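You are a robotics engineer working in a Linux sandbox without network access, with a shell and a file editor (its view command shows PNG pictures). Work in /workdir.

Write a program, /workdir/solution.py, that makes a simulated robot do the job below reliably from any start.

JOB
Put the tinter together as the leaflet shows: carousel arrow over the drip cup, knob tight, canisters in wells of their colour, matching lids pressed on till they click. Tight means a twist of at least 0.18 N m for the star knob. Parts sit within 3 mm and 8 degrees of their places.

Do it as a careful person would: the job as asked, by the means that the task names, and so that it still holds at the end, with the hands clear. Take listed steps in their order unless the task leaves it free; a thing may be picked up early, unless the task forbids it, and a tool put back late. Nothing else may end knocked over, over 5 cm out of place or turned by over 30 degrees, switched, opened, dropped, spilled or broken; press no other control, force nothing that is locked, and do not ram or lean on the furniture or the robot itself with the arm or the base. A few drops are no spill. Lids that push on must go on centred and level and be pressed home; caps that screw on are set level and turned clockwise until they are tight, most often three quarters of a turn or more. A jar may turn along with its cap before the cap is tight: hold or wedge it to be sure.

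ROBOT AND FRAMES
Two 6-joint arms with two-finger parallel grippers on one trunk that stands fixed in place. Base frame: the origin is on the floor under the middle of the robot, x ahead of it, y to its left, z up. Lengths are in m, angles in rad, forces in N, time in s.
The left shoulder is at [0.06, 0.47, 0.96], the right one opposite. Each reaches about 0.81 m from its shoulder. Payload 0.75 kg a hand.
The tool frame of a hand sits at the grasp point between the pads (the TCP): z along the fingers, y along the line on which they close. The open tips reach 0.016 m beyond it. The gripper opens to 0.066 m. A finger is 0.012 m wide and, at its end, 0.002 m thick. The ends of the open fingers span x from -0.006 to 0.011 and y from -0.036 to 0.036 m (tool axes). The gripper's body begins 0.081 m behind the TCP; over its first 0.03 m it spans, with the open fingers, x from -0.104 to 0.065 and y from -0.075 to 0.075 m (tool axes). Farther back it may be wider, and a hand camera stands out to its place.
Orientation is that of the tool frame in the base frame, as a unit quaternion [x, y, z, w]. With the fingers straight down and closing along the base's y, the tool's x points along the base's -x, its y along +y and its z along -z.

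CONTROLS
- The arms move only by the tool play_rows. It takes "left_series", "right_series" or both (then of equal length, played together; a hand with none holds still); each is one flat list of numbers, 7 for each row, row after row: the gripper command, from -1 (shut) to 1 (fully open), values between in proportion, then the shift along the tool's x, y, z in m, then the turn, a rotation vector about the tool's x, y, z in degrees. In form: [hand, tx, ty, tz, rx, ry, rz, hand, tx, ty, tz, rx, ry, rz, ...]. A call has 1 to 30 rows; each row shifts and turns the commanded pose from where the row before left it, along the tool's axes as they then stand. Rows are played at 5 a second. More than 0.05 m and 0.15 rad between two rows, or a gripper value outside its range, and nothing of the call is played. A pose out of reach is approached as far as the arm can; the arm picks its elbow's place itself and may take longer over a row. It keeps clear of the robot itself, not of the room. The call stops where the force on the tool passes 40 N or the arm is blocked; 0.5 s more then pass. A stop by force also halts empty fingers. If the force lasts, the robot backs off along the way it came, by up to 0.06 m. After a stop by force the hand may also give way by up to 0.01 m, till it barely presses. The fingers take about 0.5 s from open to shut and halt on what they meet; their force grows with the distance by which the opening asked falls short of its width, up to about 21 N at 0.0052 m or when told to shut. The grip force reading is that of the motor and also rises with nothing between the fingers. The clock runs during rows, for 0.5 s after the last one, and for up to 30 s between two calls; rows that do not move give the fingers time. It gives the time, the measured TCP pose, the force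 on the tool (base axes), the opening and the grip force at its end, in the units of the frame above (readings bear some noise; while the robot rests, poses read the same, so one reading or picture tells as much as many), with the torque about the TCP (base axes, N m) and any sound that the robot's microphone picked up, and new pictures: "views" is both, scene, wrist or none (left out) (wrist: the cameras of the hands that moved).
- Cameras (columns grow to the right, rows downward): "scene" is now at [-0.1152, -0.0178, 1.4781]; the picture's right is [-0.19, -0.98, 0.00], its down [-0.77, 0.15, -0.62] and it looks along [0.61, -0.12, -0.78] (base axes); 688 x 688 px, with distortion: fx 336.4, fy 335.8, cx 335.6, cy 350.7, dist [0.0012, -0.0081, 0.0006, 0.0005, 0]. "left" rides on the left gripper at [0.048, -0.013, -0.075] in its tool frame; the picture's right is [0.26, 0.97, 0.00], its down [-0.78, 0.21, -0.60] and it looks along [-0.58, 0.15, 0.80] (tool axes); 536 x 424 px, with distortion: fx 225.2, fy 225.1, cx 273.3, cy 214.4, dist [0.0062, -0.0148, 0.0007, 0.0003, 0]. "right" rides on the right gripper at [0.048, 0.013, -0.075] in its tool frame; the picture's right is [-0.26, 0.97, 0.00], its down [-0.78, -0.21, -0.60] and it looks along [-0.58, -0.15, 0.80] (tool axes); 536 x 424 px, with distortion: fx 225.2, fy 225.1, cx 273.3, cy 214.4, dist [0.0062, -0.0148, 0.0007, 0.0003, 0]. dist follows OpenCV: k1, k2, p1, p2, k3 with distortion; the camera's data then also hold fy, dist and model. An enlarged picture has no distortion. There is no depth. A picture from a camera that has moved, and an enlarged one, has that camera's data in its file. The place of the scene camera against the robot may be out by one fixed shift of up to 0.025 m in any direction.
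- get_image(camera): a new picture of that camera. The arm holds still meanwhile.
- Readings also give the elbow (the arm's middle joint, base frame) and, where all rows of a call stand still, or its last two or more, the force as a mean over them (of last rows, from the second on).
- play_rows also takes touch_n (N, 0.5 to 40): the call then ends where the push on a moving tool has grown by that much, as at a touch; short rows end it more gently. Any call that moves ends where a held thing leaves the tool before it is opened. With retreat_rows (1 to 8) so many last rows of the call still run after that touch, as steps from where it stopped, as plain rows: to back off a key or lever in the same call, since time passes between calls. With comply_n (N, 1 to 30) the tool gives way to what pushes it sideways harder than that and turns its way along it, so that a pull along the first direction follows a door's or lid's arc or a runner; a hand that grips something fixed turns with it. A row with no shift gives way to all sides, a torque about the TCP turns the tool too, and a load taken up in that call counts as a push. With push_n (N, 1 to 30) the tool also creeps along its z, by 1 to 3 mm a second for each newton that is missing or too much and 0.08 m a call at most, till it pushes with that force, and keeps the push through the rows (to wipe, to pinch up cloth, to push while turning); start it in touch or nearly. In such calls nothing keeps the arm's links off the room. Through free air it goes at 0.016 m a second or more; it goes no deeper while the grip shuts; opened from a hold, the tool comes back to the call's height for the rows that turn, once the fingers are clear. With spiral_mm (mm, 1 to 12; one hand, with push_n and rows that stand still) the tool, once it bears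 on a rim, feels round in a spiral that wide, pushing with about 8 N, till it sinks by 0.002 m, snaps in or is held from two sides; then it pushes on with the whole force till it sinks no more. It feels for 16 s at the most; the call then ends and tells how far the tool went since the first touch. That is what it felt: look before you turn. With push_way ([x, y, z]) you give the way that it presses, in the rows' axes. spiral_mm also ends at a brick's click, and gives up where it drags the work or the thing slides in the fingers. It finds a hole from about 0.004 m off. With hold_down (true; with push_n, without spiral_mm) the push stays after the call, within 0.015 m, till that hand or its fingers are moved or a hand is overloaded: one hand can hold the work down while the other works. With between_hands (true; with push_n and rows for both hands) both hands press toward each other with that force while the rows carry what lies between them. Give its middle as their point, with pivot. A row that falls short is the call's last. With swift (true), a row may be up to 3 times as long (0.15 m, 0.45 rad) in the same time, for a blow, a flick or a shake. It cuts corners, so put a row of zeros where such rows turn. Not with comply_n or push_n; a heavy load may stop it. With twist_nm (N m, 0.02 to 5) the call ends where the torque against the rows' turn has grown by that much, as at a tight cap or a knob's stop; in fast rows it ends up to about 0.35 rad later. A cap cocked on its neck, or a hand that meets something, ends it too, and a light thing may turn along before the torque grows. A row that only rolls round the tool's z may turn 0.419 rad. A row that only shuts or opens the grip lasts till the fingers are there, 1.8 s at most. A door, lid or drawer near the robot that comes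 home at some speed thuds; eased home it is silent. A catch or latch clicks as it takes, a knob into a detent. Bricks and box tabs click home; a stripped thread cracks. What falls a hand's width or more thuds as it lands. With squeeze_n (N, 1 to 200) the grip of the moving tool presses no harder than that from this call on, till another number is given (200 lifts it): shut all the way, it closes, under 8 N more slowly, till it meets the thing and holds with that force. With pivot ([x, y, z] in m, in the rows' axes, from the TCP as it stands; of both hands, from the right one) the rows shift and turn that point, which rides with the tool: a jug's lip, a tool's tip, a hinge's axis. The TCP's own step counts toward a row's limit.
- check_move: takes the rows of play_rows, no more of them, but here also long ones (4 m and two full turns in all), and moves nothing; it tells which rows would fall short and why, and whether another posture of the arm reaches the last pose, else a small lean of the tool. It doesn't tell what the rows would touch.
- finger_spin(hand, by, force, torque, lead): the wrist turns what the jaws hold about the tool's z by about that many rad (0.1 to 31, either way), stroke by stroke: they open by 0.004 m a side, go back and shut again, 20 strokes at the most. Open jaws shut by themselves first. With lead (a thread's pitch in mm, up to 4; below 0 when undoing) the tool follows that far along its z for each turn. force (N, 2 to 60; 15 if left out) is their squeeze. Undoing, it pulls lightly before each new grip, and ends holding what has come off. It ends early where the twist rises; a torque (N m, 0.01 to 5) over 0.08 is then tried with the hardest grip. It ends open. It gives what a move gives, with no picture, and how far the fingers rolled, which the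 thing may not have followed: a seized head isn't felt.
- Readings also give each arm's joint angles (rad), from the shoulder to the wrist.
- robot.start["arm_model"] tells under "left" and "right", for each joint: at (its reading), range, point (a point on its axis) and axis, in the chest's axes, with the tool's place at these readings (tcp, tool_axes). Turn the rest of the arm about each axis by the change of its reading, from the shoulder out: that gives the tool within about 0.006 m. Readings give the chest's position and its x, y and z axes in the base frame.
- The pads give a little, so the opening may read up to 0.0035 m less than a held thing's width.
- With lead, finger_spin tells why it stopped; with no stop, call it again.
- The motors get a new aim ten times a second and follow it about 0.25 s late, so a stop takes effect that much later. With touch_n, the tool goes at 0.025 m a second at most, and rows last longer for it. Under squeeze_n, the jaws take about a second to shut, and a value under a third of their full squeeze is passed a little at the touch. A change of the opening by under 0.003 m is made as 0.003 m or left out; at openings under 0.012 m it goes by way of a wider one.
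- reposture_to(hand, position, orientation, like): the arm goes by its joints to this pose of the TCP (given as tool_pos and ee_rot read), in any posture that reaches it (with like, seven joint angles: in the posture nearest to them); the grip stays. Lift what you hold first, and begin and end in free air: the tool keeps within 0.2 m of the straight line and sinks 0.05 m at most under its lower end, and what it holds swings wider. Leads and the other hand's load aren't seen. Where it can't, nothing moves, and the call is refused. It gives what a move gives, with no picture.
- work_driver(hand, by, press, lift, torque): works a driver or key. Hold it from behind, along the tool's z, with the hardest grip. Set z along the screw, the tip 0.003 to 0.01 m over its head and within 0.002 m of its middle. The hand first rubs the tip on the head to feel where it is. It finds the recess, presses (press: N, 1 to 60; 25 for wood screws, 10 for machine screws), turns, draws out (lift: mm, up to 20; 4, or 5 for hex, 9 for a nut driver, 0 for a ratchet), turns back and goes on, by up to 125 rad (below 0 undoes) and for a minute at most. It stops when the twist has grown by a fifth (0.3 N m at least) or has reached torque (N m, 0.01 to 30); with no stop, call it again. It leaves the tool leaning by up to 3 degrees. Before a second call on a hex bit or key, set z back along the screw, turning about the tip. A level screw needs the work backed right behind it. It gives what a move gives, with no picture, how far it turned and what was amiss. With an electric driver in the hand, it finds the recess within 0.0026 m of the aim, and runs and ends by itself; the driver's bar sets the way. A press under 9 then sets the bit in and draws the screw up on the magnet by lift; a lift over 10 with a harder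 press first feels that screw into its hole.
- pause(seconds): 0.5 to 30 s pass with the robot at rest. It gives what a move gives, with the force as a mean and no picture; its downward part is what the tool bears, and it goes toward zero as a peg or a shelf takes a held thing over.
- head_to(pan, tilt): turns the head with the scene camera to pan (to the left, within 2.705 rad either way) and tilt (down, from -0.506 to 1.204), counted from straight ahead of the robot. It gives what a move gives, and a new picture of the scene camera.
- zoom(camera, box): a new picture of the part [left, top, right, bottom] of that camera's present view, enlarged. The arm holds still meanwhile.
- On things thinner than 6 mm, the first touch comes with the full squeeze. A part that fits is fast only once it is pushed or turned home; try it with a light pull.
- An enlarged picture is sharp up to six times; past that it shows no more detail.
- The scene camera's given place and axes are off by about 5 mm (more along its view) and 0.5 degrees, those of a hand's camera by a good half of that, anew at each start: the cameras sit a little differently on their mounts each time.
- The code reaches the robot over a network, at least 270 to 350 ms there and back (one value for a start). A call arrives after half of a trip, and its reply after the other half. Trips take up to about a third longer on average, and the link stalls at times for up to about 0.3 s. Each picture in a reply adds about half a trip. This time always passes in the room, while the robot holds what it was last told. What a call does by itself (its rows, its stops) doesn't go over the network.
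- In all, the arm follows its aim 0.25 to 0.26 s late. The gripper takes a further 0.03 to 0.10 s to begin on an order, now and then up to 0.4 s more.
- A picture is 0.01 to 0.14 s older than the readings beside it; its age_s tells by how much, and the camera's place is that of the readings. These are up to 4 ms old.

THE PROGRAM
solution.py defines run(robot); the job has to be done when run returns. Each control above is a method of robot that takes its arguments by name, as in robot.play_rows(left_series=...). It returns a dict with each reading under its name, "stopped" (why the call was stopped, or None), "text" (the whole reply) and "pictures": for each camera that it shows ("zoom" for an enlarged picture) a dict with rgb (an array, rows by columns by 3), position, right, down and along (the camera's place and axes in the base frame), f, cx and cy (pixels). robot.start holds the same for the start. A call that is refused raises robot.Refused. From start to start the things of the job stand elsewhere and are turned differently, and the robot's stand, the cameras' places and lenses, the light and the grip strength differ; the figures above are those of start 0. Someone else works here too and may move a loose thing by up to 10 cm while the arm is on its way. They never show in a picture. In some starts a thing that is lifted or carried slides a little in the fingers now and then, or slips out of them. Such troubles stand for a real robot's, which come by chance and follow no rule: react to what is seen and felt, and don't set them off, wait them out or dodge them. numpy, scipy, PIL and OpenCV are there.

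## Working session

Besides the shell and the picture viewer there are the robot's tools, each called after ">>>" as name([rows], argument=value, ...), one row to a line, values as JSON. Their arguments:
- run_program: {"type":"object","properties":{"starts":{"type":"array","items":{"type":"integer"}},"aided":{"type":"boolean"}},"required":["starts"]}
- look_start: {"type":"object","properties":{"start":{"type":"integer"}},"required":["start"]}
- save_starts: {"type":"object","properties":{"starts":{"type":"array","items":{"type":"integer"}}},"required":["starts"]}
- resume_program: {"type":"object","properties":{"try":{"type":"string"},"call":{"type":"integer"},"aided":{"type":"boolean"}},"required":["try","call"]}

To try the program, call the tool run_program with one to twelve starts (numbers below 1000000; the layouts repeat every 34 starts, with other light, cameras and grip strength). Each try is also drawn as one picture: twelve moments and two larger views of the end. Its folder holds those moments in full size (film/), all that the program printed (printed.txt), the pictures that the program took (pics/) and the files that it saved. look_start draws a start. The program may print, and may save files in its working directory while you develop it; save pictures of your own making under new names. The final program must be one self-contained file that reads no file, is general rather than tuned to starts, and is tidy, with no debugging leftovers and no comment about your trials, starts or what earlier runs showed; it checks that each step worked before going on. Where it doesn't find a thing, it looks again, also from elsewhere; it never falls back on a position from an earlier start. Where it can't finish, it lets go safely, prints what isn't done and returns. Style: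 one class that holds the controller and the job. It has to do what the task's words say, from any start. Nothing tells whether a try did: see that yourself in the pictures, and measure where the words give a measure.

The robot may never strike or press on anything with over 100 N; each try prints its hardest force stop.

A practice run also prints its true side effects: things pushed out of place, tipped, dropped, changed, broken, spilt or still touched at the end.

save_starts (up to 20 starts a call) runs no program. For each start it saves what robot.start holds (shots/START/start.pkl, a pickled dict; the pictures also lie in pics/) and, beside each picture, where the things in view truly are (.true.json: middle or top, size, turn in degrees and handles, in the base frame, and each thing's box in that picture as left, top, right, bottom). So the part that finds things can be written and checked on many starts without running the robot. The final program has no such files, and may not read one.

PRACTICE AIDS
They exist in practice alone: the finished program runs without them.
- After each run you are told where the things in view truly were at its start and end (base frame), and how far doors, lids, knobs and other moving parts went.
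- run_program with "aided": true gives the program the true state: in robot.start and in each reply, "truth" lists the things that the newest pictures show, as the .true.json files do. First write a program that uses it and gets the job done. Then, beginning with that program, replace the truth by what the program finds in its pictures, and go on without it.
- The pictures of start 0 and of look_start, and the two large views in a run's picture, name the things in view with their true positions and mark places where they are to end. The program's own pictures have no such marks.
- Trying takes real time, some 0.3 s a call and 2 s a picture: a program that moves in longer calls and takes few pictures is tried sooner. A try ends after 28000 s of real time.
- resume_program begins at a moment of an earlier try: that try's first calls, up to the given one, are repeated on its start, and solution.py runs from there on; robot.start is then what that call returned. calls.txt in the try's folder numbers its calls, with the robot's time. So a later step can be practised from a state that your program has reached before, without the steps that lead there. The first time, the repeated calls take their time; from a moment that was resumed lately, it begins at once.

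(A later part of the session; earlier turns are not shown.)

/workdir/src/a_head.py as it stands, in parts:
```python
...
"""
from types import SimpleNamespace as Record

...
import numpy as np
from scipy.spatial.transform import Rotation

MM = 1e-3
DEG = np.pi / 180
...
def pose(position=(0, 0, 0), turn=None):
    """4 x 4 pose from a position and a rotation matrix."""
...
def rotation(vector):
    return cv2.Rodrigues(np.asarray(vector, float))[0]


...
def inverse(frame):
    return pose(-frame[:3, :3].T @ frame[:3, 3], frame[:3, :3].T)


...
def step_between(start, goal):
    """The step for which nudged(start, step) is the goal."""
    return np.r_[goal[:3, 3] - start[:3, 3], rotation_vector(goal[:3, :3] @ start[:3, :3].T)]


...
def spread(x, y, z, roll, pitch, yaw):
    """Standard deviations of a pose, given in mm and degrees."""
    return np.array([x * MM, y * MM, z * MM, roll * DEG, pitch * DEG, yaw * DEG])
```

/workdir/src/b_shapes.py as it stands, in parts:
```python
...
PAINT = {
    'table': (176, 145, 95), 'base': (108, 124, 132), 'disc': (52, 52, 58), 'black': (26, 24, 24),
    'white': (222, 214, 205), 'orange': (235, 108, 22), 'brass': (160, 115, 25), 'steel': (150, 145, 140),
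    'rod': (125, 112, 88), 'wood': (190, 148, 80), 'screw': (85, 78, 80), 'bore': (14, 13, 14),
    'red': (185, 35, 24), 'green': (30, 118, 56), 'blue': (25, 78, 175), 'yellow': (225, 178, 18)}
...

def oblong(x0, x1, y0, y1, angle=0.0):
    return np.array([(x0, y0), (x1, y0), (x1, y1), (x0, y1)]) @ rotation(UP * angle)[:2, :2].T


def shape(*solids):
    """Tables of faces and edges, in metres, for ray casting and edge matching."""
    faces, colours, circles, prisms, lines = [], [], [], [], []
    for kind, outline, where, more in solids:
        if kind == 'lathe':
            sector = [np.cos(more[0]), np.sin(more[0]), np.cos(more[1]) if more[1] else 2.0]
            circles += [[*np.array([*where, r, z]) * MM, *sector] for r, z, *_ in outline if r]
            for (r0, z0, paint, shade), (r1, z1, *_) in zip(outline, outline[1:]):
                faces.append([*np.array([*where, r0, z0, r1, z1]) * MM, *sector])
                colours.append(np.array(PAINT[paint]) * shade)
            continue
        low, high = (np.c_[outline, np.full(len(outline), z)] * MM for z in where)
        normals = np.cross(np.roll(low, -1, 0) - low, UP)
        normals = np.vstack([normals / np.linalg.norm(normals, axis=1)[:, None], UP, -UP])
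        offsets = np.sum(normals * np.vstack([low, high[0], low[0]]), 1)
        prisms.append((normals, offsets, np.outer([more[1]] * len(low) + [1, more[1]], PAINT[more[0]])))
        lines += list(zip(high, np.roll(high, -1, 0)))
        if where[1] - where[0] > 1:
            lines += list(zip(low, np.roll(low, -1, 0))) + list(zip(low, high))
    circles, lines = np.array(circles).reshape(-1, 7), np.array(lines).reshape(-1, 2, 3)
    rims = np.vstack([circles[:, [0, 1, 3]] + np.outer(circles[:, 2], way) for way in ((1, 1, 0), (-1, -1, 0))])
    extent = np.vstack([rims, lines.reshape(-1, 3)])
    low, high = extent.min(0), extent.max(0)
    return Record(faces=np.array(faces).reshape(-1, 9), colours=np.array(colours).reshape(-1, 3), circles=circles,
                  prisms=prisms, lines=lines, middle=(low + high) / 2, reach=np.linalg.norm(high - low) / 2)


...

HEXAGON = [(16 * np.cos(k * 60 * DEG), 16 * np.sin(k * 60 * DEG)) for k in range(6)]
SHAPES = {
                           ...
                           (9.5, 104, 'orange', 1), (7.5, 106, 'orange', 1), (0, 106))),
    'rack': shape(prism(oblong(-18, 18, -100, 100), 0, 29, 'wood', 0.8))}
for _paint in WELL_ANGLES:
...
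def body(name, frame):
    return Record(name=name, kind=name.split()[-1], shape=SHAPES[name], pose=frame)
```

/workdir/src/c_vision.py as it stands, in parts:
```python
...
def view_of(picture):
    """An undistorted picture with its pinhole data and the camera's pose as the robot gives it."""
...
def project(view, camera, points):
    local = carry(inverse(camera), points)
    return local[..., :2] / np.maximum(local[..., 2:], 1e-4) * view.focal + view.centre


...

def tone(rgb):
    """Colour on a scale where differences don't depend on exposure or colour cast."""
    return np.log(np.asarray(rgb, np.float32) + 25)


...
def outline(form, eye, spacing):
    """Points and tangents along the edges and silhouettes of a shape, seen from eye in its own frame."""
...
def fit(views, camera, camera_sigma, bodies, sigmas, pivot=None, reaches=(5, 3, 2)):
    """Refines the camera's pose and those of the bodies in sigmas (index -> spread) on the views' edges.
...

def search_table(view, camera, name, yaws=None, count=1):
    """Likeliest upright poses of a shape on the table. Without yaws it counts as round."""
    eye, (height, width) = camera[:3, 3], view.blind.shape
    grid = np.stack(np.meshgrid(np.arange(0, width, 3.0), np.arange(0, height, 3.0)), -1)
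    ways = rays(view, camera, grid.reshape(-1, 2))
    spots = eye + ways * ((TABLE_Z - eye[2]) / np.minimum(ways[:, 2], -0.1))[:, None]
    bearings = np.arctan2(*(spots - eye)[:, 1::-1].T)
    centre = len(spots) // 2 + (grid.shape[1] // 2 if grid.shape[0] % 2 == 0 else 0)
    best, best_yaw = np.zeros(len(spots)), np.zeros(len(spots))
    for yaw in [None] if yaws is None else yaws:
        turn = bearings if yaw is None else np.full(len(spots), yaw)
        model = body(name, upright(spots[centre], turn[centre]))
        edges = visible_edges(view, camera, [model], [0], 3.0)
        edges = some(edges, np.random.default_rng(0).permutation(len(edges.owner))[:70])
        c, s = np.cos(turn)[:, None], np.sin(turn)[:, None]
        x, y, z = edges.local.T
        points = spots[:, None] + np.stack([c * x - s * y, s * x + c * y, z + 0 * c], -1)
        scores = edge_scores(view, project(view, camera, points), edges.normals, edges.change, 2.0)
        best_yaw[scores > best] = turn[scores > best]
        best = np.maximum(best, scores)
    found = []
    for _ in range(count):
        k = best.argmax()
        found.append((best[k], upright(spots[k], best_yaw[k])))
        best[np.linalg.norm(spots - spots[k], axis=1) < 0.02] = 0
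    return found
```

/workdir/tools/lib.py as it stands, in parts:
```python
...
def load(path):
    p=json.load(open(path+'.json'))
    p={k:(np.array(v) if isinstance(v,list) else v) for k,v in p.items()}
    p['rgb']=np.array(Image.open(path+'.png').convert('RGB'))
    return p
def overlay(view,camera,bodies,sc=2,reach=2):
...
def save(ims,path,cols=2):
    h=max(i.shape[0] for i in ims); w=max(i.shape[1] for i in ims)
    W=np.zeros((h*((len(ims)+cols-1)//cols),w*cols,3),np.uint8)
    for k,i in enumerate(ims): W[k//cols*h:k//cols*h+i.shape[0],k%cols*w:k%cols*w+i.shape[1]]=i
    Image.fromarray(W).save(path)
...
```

View /workdir/start0/pics/000_scene.png

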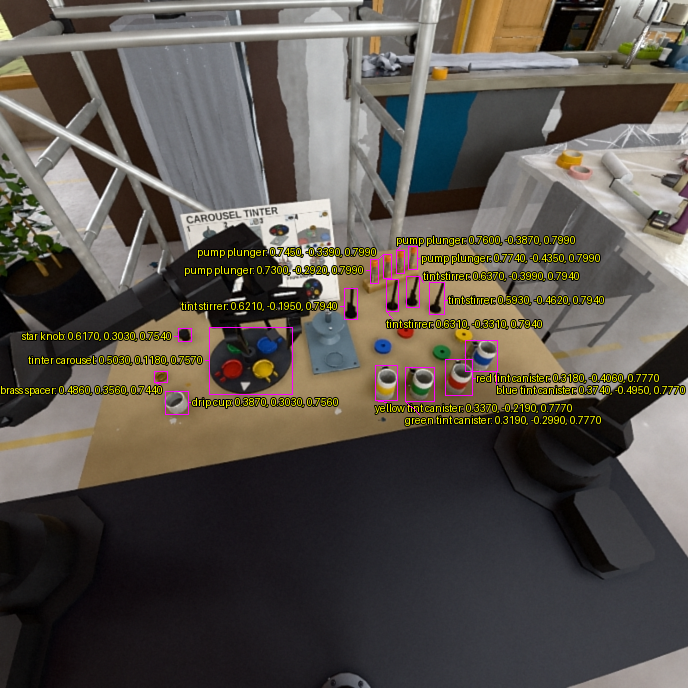

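```bash
cd /workdir && cat solution.py && ls runs runs/006_start6 runs/006_start6/pics | head -120 && cat runs/006_start6/calls.txt | head -80
```

```text
exec(open('/workdir/tools/lib.py').read())
LOG=[]
def run(robot):
    A={h:linkage(robot.start['arm_model'][h],np.array(robot.start['chest position'])) for h in ('left','right')}
    print(A)
    def keep(tag,r):
        LOG.append((tag,{k:(v if k!='pictures' else {c:{a:b for a,b in p.items()} for c,p in v.items()}) for k,v in r.items()}))
        return r
    def go(hand,p,h,l,like=True):
        T=pose(p,leaning(h*DEG,l*DEG)); q=joints_for(A[hand],T)
        if q is None: print('no reach',p,h,l); return False
        try:
            kw=dict(like=list(np.insert(q,2,0))) if like else {}
            r=keep(('go',hand,p,h,l,q),robot.reposture_to(hand=hand,position=list(p),orientation=list(Rotation.from_matrix(T[:3,:3]).as_quat()),**kw))
            print(len(LOG),r['time_s'],hand,p,h,l,np.array(r[hand+'_tool_pos'])-p,q,np.delete(r[hand+'_joint angles'],2)-q,r['stopped'])
            return True
        except robot.Refused as e:
            print('refused',hand,p,h,l,q,e); return False
    def zoom(cam,P,w,pic):
        v=view_of(pic); u=project(v,v.given,np.array(P,float)); H,W=v.blind.shape; hh=w*H/W
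        u=np.clip(u,[w/2,hh/2],[W-w/2,H-hh/2]); keep(('z',cam),robot.zoom(camera=cam,box=[u[0]-w/2,u[1]-hh/2,u[0]+w/2,u[1]+hh/2]))
    def look(hand,P=None,w=200):
        r=keep(('w',hand),robot.get_image(camera=hand))
        if P is not None: zoom(hand,P,w,r['pictures'][hand])
    keep('start',robot.start)
    go('left',[0.3,0.62,1.1],180,0,False)
    go('right',[0.3,-0.65,1.1],180,0,False)
    s=keep('s',robot.get_image(camera='scene'))['pictures']['scene']
    for P in ([0.5,0,0.78],[0.52,0.24,0.75],[0.38,-0.15,0.77],[0.42,-0.33,0.77],[0.6,-0.25,0.78],[0.48,0.43,0.75]):
        zoom('scene',P,115,s)
    for P in ([0.5,0.25,0.78],[0.5,-0.25,0.78]): zoom('scene',P,260,s)
    # right hand
    if go('right',[0.45,-0.25,0.97],60,35): look('right')
    if go('right',[0.42,-0.17,0.87],65,35): look('right',[0.445,-0.176,0.81],200)
    if go('right',[0.40,-0.30,0.87],70,55): look('right',[0.445,-0.176,0.79],200)
    if go('right',[0.53,-0.25,0.87],0,35): look('right',[0.53,-0.237,0.75],140)
    if go('right',[0.53,-0.27,0.89],0,60): look('right',[0.607,-0.255,0.79],200)
    if go('right',[0.70,-0.30,0.92],-10,58): look('right',[0.70,-0.30,0.82],240)
    go('right',[0.5,-0.2,1.0],60,40)
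    if go('right',[0.53,-0.01,0.93],75,45): look('right',[0.535,-0.01,0.85],200)
    if go('right',[0.53,-0.01,0.93],15,45): look('right',[0.535,-0.01,0.85],300)
    if go('right',[0.45,-0.01,0.89],70,30): look('right',[0.45,-0.01,0.75],160)
    if go('right',[0.46,-0.08,0.90],30,70): look('right',[0.535,-0.01,0.84],160)
    go('right',[0.3,-0.5,1.1],30,35)
    if go('left',[0.514,0.229,0.84],0,30): look('left',[0.514,0.229,0.75],280)
    if go('left',[0.514,0.229,0.83],-60,35): look('left',[0.555,0.19,0.75],140)
    if go('left',[0.44,0.27,0.86],-60,55): look('left',[0.514,0.229,0.76],160)
    if go('left',[0.483,0.394,0.81],20,25): look('left',[0.483,0.394,0.745],100)
    if go('left',[0.635,0.445,0.82],25,30): look('left',[0.635,0.445,0.76],100)
    if go('left',[0.54,0.445,0.84],15,60): look('left',[0.635,0.445,0.755],100)
    if go('left',[0.384,0.401,0.84],30,25): look('left',[0.384,0.401,0.76],160)
    if go('left',[0.40,0.33,0.82],10,30):
        for g in (1,0.4,-0.2,-0.7,-1):
            keep(('g',g),robot.play_rows(left_series=[g,0,0,0,0,0,0]*3)); look('left')
    if go('right',[0.35,-0.5,0.85],30,30):
        for g in (1,0.4,-0.2,-0.7,-1):
            keep(('g',g),robot.play_rows(right_series=[g,0,0,0,0,0,0]*3)); look('right')
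    pickle.dump(LOG,open('log.pkl','wb'))
runs:
003_start0
004_start0
005_start14
005_start6
006_start40
006_start6

runs/006_start6:
calls.txt
film
film.png
log.pkl
pics
printed.txt
solution.py

runs/006_start6/pics:
000_left.json
000_left.png
000_right.json
000_right.png
000_scene.json
000_scene.png
004_scene.json
004_scene.png
005_zoom.json
005_zoom.png
006_zoom.json
006_zoom.png
007_zoom.json
007_zoom.png
008_zoom.json
008_zoom.png
009_zoom.json
009_zoom.png
010_zoom.json
010_zoom.png
011_zoom.json
011_zoom.png
012_zoom.json
012_zoom.png
015_right.json
015_right.png
017_right.json
017_right.png
018_zoom.json
018_zoom.png
020_right.json
020_right.png
021_zoom.json
021_zoom.png
024_right.json
024_right.png
025_zoom.json
025_zoom.png
028_right.json
028_right.png
029_zoom.json
029_zoom.png
031_right.json
031_right.png
032_zoom.json
032_zoom.png
036_right.json
036_right.png
037_zoom.json
037_zoom.png
040_right.json
040_right.png
041_zoom.json
041_zoom.png
043_right.json
043_right.png
044_zoom.json
044_zoom.png
047_right.json
047_right.png
048_zoom.json
048_zoom.png
052_left.json
052_left.png
053_zoom.json
053_zoom.png
057_left.json
057_left.png
058_zoom.json
058_zoom.png
061_left.json
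061_left.png
062_zoom.json
062_zoom.png
064_left.json
064_left.png
065_zoom.json
065_zoom.png
068_left.json
068_left.png
069_zoom.json
069_zoom.png
071_left.json
071_left.png
072_zoom.json
072_zoom.png
076_left.json
076_left.png
078_left.json
078_left.png
081_left.json
081_left.png
083_left.json
083_left.png
085_left.json
085_left.png
089_right.json
089_right.png
091_right.json
091_right.png
094_right.json
094_right.png
1 2.5 s reposture_to
2 5.1 s reposture_to
3 5.4 s get_image
4 5.9 s zoom
5 6.5 s zoom
6 7.0 s zoom
7 7.5 s zoom
8 8.0 s zoom
9 8.7 s zoom
10 9.1 s zoom
11 9.6 s zoom
12 12.8 s reposture_to
13 13.1 s get_image
14 14.6 s reposture_to
15 14.9 s get_image
16 15.4 s zoom
17 17.4 s reposture_to
18 17.7 s get_image
19 18.2 s zoom
20 20.8 s reposture_to
21 21.2 s get_image
22 21.6 s zoom
23 24.4 s reposture_to
24 24.7 s get_image
25 25.2 s zoom
26 27.3 s reposture_to
27 27.6 s get_image
28 28.1 s zoom
29 30.8 s reposture_to
30 32.5 s reposture_to
31 32.8 s get_image
32 33.3 s zoom
33 36.5 s reposture_to
34 36.9 s get_image
35 37.3 s zoom
36 41.0 s reposture_to
37 41.3 s get_image
38 41.8 s zoom
39 44.4 s reposture_to
40 44.8 s get_image
41 45.3 s zoom
42 48.6 s reposture_to
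43 52.5 s reposture_to
44 52.8 s get_image
45 53.3 s zoom
46 56.2 s reposture_to
47 56.5 s get_image
48 57.0 s zoom
49 59.4 s reposture_to
50 59.7 s get_image
51 60.2 s zoom
52 62.0 s reposture_to
53 62.3 s get_image
54 62.9 s zoom
55 66.2 s reposture_to
56 66.5 s get_image
57 67.0 s zoom
58 70.0 s reposture_to
59 70.3 s get_image
60 70.8 s zoom
61 72.3 s reposture_to
62 73.8 s play_rows
63 74.1 s get_image
64 75.9 s play_rows
65 76.2 s get_image
66 78.0 s play_rows
67 78.3 s get_image
68 80.2 s play_rows
69 80.5 s get_image
70 82.3 s play_rows
71 82.6 s get_image
72 84.7 s reposture_to
73 86.2 s play_rows
74 86.5 s get_image
75 88.2 s play_rows
76 88.5 s get_image
77 90.3 s play_rows
78 90.6 s get_image
79 92.4 s play_rows
80 92.7 s get_image
```

```bash
cd /workdir && P=runs/006_start6/pics; python tools/mont.py /tmp/m1.png 3 1 $P/015_right.png $P/017_right.png $P/020_right.png $P/024_right.png $P/028_right.png $P/031_right.png $P/036_right.png $P/040_right.png $P/043_right.png $P/047_right.png $P/052_left.png $P/057_left.png; python tools/mont.py /tmp/m2.png 3 1 $P/018_zoom.png $P/021_zoom.png $P/025_zoom.png $P/029_zoom.png $P/032_zoom.png $P/037_zoom.png $P/041_zoom.png $P/044_zoom.png $P/048_zoom.png $P/053_zoom.png $P/058_zoom.png $P/062_zoom.png; cat tools/mont.py
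```

```text
import sys
from PIL import Image, ImageDraw
out=sys.argv[1]; cols=int(sys.argv[2]); sc=float(sys.argv[3]); fs=sys.argv[4:]
ims=[Image.open(f).convert('RGB') for f in fs]
ims=[i.resize((int(i.width*sc),int(i.height*sc)),Image.LANCZOS) for i in ims]
w=max(i.width for i in ims); h=max(i.height for i in ims)
rows=(len(ims)+cols-1)//cols
W=Image.new('RGB',(w*cols,h*rows))
for k,i in enumerate(ims):
    ImageDraw.Draw(i).text((2,2),fs[k].split('/')[-1][:-4],fill=(255,255,0))
    W.paste(i,((k%cols)*w,(k//cols)*h))
W.save(out)
```

View /tmp/m1.png

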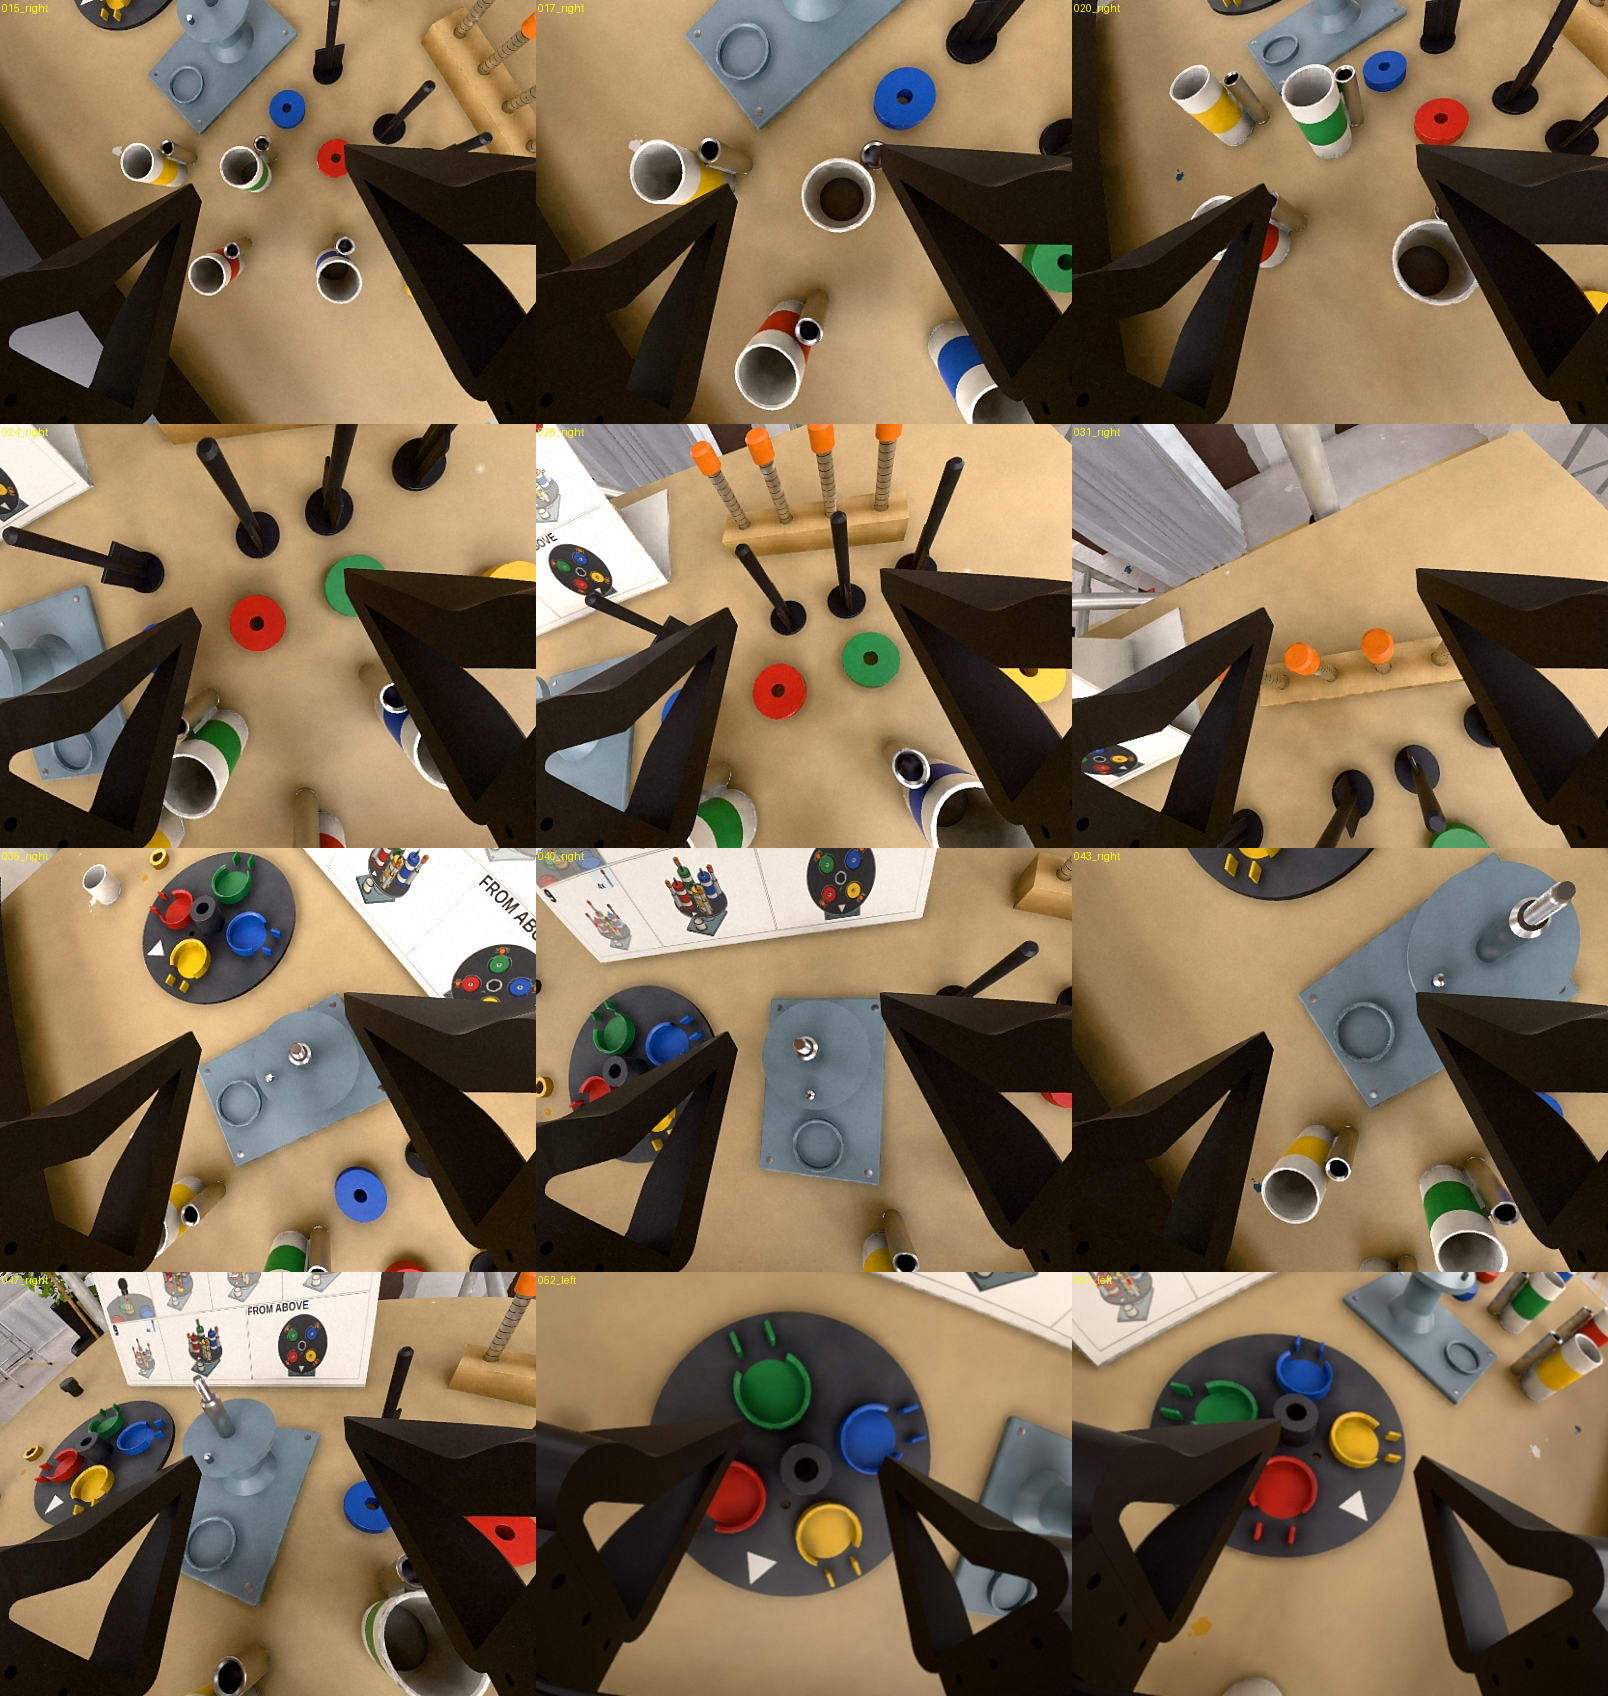

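View /tmp/m2.png

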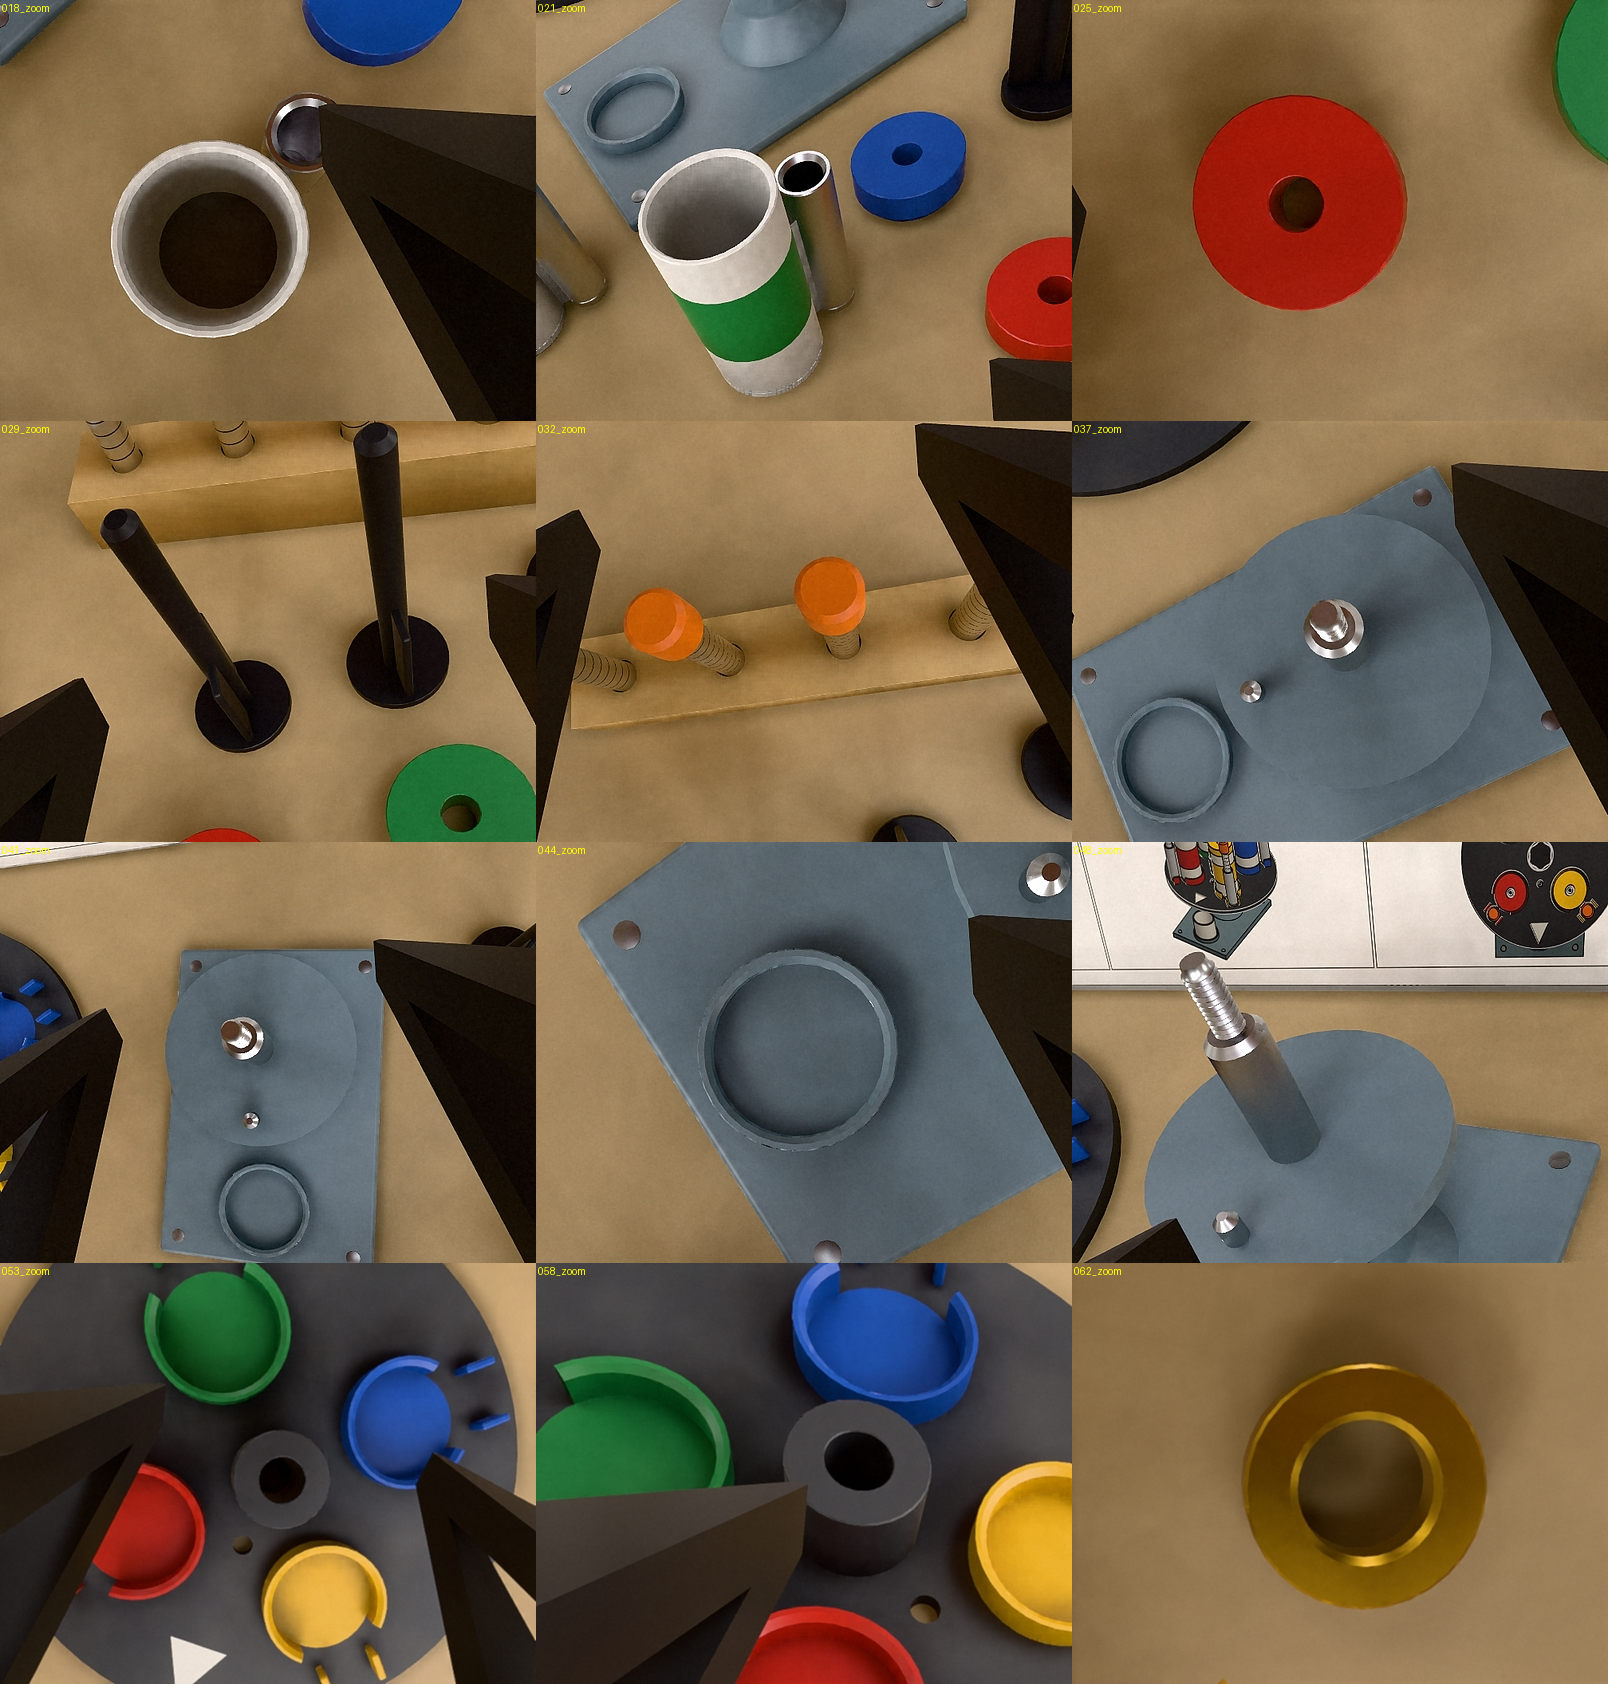

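```bash
mkdir -p /workdir/dev && cd /workdir && cat > dev/data.py <<'EOF'
exec(open('/workdir/tools/lib.py').read())
def tool_of(r,hand): return pose(r[hand+'_tool_pos'],Rotation.from_quat(r[hand+'_ee_rot']).as_matrix())
def hand_shots(run):
    """list of (hand, readings, [pictures])"""
    L=pickle.load(open('/workdir/runs/%s/log.pkl'%run,'rb')); out=[]; last=None
    for tag,r in L:
        if 'left_tool_pos' in r: last=r
        if tag=='start':
            for h in ('left','right'): out.append((h,last,[r['pictures'][h]]))
        elif tag[0]=='w': out.append((tag[1],last,[r['pictures'][tag[1]]]))
        elif tag[0]=='z' and tag[1]!='scene': out[-1][2].append(r['pictures']['zoom'])
    return L,out
EOF
cat > /tmp/t.py <<'EOF'
exec(open('/workdir/dev/data.py').read())
FINGER=[np.array(p,float) for p in (
 [(0,0,16.5),(9,0,16.5),(9,2,16.5),(0,2,16.5),(20.4,27.9,-40),(20,6,-37),(-19,7,-55),(-19,28,-55),(0,0,0)],
 [(20,6,-37),(20.4,27.9,-40),(30,28,-46),(30,8,-48),(31,28,-62),(31,8,-62),(-19,7,-55),(-19,28,-62)])]
ims=[]
for run in ('006_start6','006_start40'):
  L,S=hand_shots(run)
  for h,r,ps in [S[-10],S[-8],S[-7],S[-5],S[-3],S[-1]]:
    v=view_of(ps[0]); T=tool_of(r,h); w=r[h+'_gripper_width']
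    M=inverse(T)@v.given
    print(h,w,M[:3,3],v.focal)
    im=v.rgb.copy(); im=(255*(im/255)**0.6).astype(np.uint8)
    for s in (1,-1):
        for P in FINGER:
            p=P*MM*[1,s,1]+[0,s*w/2,0]
            u=project(v,M,p); hull=cv2.convexHull(u.astype(np.float32)).astype(np.int32)
            cv2.polylines(im,[hull],True,(0,255,0),1)
    ims.append(im)
save(ims,'/tmp/o.png',3)
EOF
python /tmp/t.py
```

```text
left 0.0661 [ 0.0481 -0.0127 -0.0745] [225.2 225.1]
left 0.0258 [ 0.0483 -0.0125 -0.0746] [225.2 225.1]
left 0.0099 [ 0.0481 -0.0124 -0.0747] [225.2 225.1]
right 0.0661 [ 0.0478  0.0122 -0.0733] [225.2 225.1]
right 0.0258 [ 0.0476  0.0122 -0.0734] [225.2 225.1]
right 0.0 [ 0.0476  0.0123 -0.0729] [225.2 225.1]
left 0.0661 [ 0.0482 -0.0128 -0.0746] [225.2 225.1]
left 0.026 [ 0.0482 -0.0129 -0.0746] [225.2 225.1]
left 0.0101 [ 0.0484 -0.0128 -0.075 ] [225.2 225.1]
right 0.0661 [ 0.0479  0.0127 -0.0732] [225.2 225.1]
right 0.026 [ 0.0478  0.0129 -0.0733] [225.2 225.1]
right 0.0 [ 0.0479  0.013  -0.0732] [225.2 225.1]
```

View /tmp/o.png

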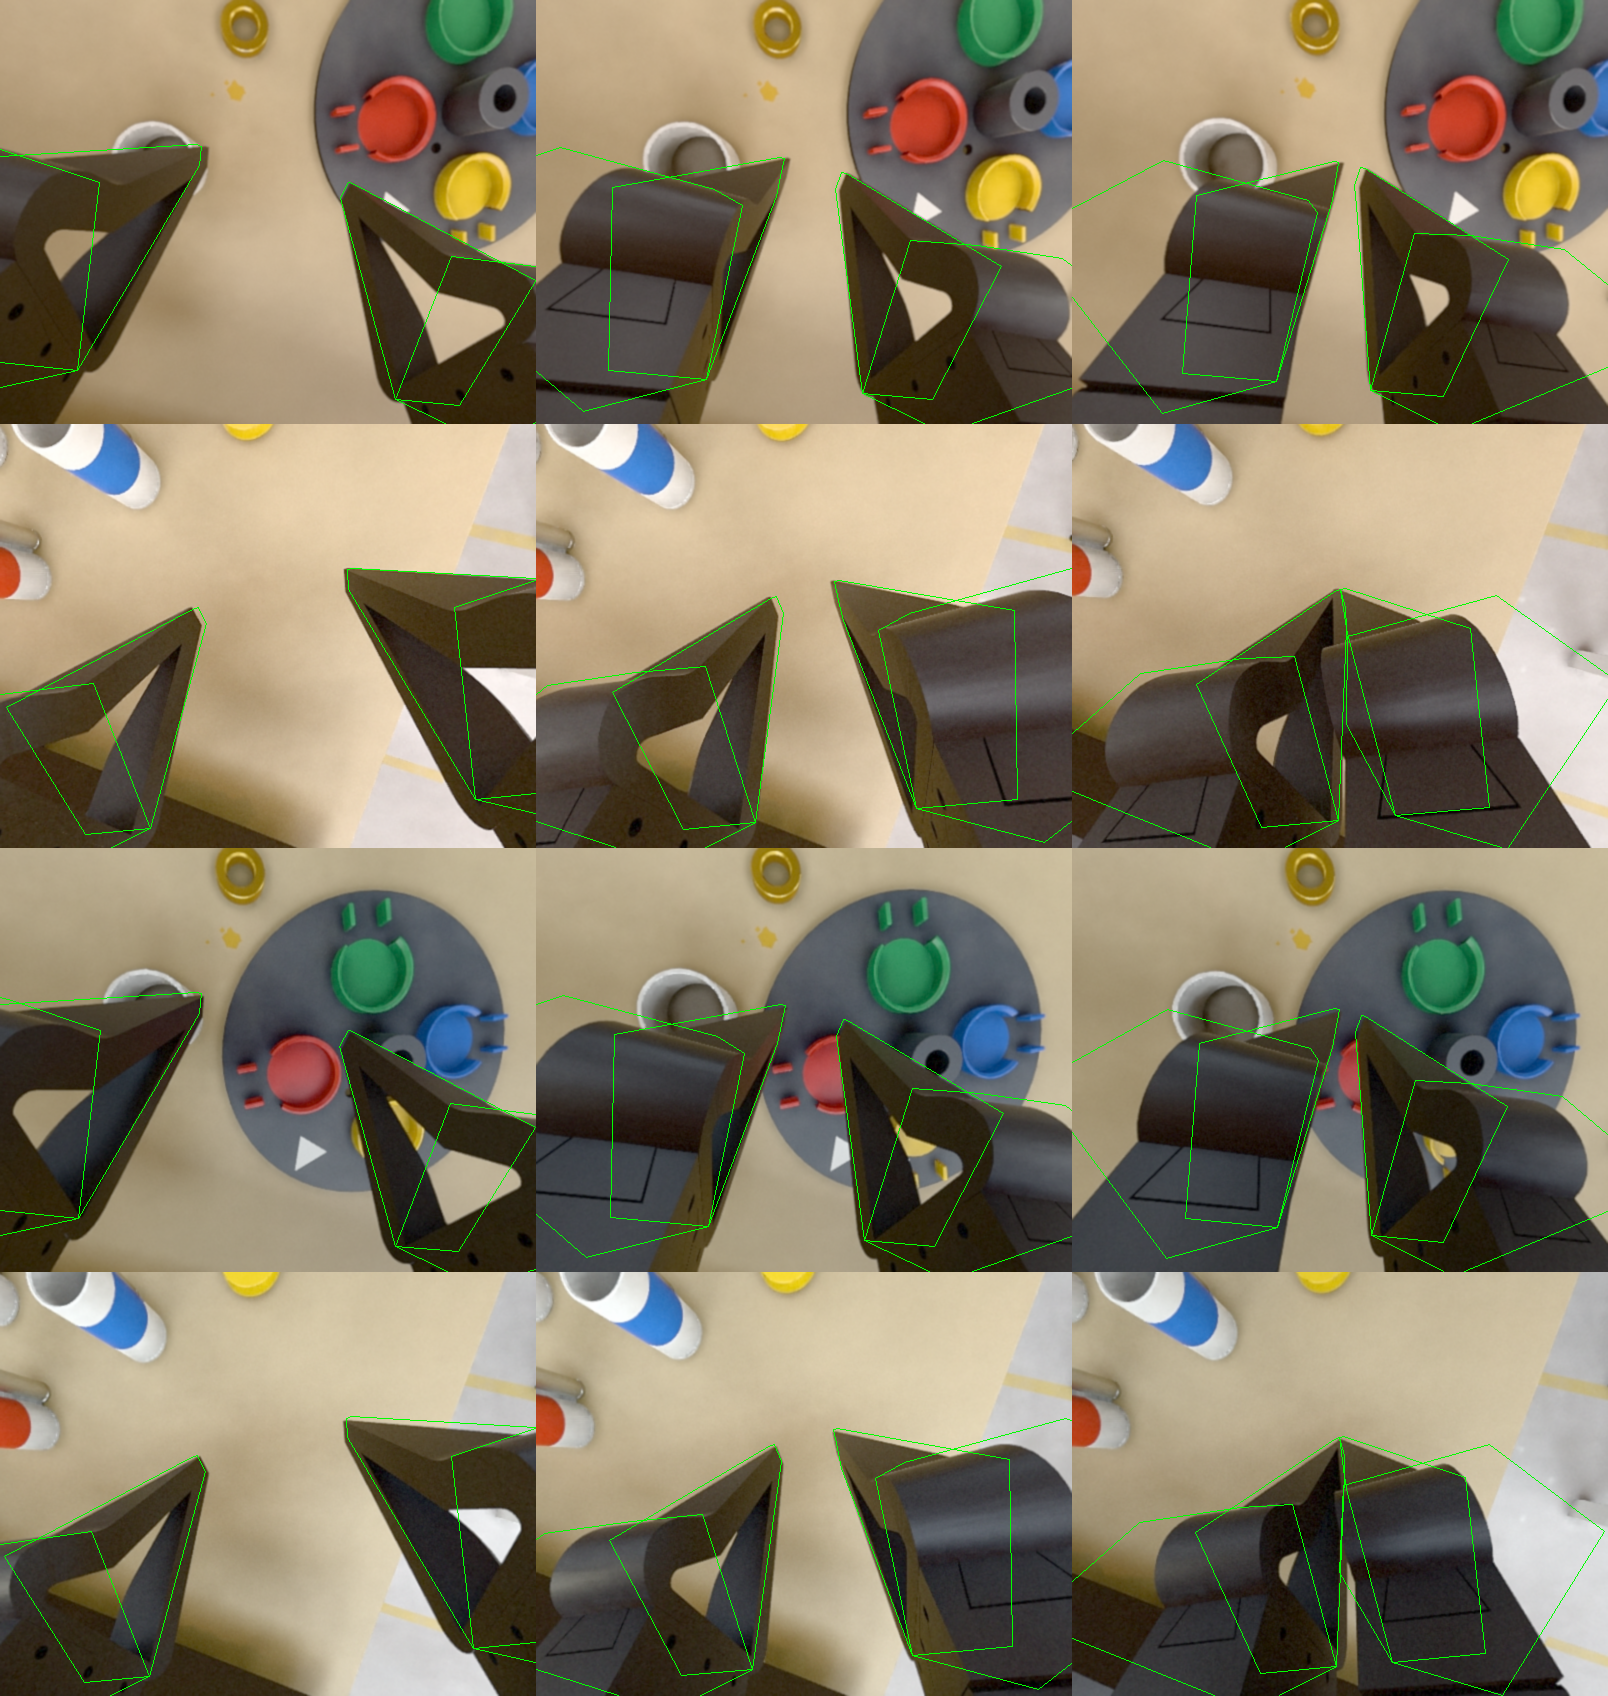

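```bash
cd /workdir && python - <<'EOF'
import re
s=open('src/b_shapes.py').read()
s=s.replace('''def oblong(x0''','''def block(corners, paint):
    """The convex solid round these corners."""
    return 'block', np.array(corners, float), None, paint


def oblong(x0''')
s=s.replace('''            continue
        low, high = (np.c_''','''            continue
        if kind == 'block':
            hull = ConvexHull(outline * MM)
            prisms.append((hull.equations[:, :3], -hull.equations[:, 3], np.tile(PAINT[more], (hull.nsimplex, 1))))
            lines += [outline[list(pair)] * MM for pair in {p for s in hull.simplices for p in combinations(sorted(s), 2)}]
            continue
        low, high = (np.c_''')
s=s.replace('''    rims = np.vstack([circles''','''    rims = np.vstack([circles''')
s=s.replace('''HEXAGON =''','''FINGER = np.array([(0, 0, 16.5), (9, 0, 16.5), (9, 2, 16.5), (0, 2, 16.5), (20.4, 27.9, -40), (20, 6, -37),
                   (-19, 7, -55), (-19, 28, -55)])
KNUCKLE = np.array([(20, 5, -37), (20.4, 28, -40), (29, 29, -47), (29, 5, -47), (29, 30, -68), (29, 4, -68),
                    (-21, 5.5, -54), (-21, 4, -68), (-21, 30, -68)])
HEXAGON =''')
s=s.replace('''    'rack': shape''','''    'finger': shape(block(FINGER, 'black')),
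    'other finger': shape(block(FINGER * [1, -1, 1], 'black')),
    'rack': shape''')
open('src/b_shapes.py','w').write(s)
s=open('src/a_head.py').read()
s=s.replace("from types import","from itertools import combinations\nfrom types import").replace("from scipy.spatial.transform","from scipy.spatial import ConvexHull\nfrom scipy.spatial.transform")
open('src/a_head.py','w').write(s)
s=open('src/c_vision.py').read()
s=s.replace('''def tone(rgb):''','''def mask_fingers(view, mount, width, pieces=(FINGER, KNUCKLE), margin=0.8 * MM):
    """Marks as blind what the fingers hide from the camera at this mount."""
    for piece in pieces:
        for side in (1, -1):
            corners = (piece * MM + [0, width / 2, 0]) * [1, side, 1]
            hull = cv2.convexHull(np.clip(project(view, mount, corners), -2e4, 2e4).astype(np.int32))
            cv2.fillConvexPoly(view.blind, hull, 1)
            cv2.polylines(view.blind, [hull], True, 1, int(4 + 20 * margin * view.focal[0]))


def tone(rgb):''')
s=s.replace('''def search_table(''','''def find_mount(view, mount, width):
    """The camera's true pose in the tool frame, from the outline of the fingers, and the share that matched."""
    aloft = pose([0, 0, 2], rotation([np.pi, 0, 0]))
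    fingers = [body(name, aloft @ pose([0, side * width / 2, 0])) for name, side in (('finger', 1), ('other finger', -1))]
    mask_fingers(view, mount, width, [KNUCKLE], 3 * MM)
    camera, _ = fit([view], aloft @ mount, spread(2, 2, 2, .2, .2, .2), fingers, dict.fromkeys((0, 1), np.zeros(6)),
                    reaches=(12, 6, 3, 2))
    return inverse(aloft) @ camera, min(finger.support for finger in fingers)


def search_table(''')
open('src/c_vision.py','w').write(s)
EOF
cat > /tmp/t.py <<'EOF'
exec(open('/workdir/dev/data.py').read())
ims=[];R={'left':[],'right':[]}
for s in range(34):
    st=pickle.load(open('/workdir/shots/%d/start.pkl'%s,'rb'))
    for h in R:
        v=view_of(st['pictures'][h]); T=tool_of(st,h); M=inverse(T)@v.given; w=st[h+'_gripper_width']
        M2,sup=find_mount(v,M,w); d=step_between(M,M2)
        R[h].append([*d[:3]/MM,*d[3:]/DEG,sup,*M[:3,3]/MM,*M2[:3,3]/MM,v.focal[0]])
        if s<3:
            aloft = pose([0, 0, 2], rotation([np.pi, 0, 0]))
            fingers = [body(name, aloft @ pose([0, side * w / 2, 0])) for name, side in (('finger', 1), ('other finger', -1))]
            ims.append(overlay(v,aloft@M2,fingers,2)[200:800])
np.set_printoptions(precision=2)
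for h in R:
    a=np.array(R[h]); print(h); print(a[:10]); print('mean',a.mean(0)); print('std',a.std(0))
save(ims[:4],'/tmp/o.png',2)
EOF
python /tmp/t.py
```

```text
left
[[  1.84  -1.6   -1.78   0.    -0.06   0.02   0.46  48.07 -12.69 -74.79  49.91 -14.29 -76.57 225.2 ]
 [  0.23   2.7   -2.8   -0.07  -0.07  -0.     0.44  48.22 -12.74 -74.62  48.45 -10.05 -77.42 225.2 ]
 [ -1.47   1.27  -2.43  -0.01  -0.07  -0.05   0.36  48.19 -12.59 -74.5   46.73 -11.32 -76.93 225.2 ]
 [  1.8   -0.93  -0.13   0.02   0.01  -0.05   0.39  47.94 -12.74 -74.67  49.74 -13.68 -74.8  225.2 ]
 [  2.55   0.42  -1.36  -0.03  -0.02  -0.     0.46  48.12 -12.59 -74.49  50.66 -12.17 -75.85 225.2 ]
 [  2.13  -0.56  -0.64   0.05  -0.01  -0.11   0.34  48.34 -12.69 -74.59  50.47 -13.25 -75.24 225.2 ]
 [  1.2   -2.23  -2.68   0.08  -0.04  -0.09   0.3   48.26 -12.79 -74.4   49.46 -15.02 -77.08 225.2 ]
 [  2.08   0.47  -2.9   -0.01   0.03  -0.06   0.5   48.46 -12.6  -74.29  50.54 -12.13 -77.19 225.2 ]
 [  2.1   -1.58  -0.61  -0.01  -0.06   0.03   0.51  48.17 -13.04 -74.58  50.27 -14.62 -75.18 225.2 ]
 [ -1.34   2.03  -2.55   0.01  -0.08  -0.12   0.35  47.92 -12.6  -74.59  46.58 -10.57 -77.14 225.2 ]]
mean [  1.11  -0.15  -1.45  -0.02  -0.04  -0.     0.39  48.21 -12.77 -74.55  49.31 -12.92 -76.   225.2 ]
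std [1.75 1.82 1.08 0.05 0.04 0.08 0.1  0.19 0.16 0.15 1.72 1.8  1.06 0.  ]
right
[[  0.29  -0.33  -1.41   0.01  -0.11   0.02   0.53  48.66  12.67 -73.08  48.95  12.35 -74.48 225.2 ]
 [  3.43  -0.71  -2.29  -0.03  -0.01   0.14   0.48  47.8   12.26 -73.08  51.23  11.55 -75.37 225.2 ]
 [  3.58   0.31  -2.55   0.03  -0.04   0.02   0.33  48.18  12.56 -73.72  51.76  12.87 -76.27 225.2 ]
 [  0.35   1.37  -1.24  -0.    -0.05   0.     0.45  48.73  12.72 -73.33  49.08  14.09 -74.57 225.2 ]
 [  3.67  -0.92  -2.22  -0.01  -0.     0.12   0.48  48.3   12.06 -73.12  51.96  11.14 -75.34 225.2 ]
 [  2.28   0.05  -3.21  -0.05  -0.03   0.15   0.42  48.83  12.76 -73.41  51.11  12.81 -76.62 225.2 ]
 [ -0.3    1.21  -2.28   0.03  -0.08  -0.05   0.54  48.07  13.31 -73.1   47.77  14.52 -75.38 225.2 ]
 [  2.18   2.57  -2.66   0.04  -0.04  -0.08   0.4   47.9   13.01 -73.16  50.08  15.57 -75.81 225.2 ]
 [ -1.68  -0.44   1.73  -0.    -0.01   0.     0.22  48.37  13.26 -73.16  46.7   12.82 -71.44 225.2 ]
 [  0.68   0.05  -2.3    0.02  -0.1    0.02   0.5   48.28  12.71 -73.59  48.96  12.75 -75.89 225.2 ]]
mean [  1.37  -0.12  -2.16  -0.    -0.05   0.06   0.43  48.31  12.8  -73.37  49.68  12.68 -75.53 225.2 ]
std [1.68 1.5  1.13 0.04 0.04 0.08 0.08 0.4  0.35 0.32 1.68 1.52 1.17 0.  ]
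```

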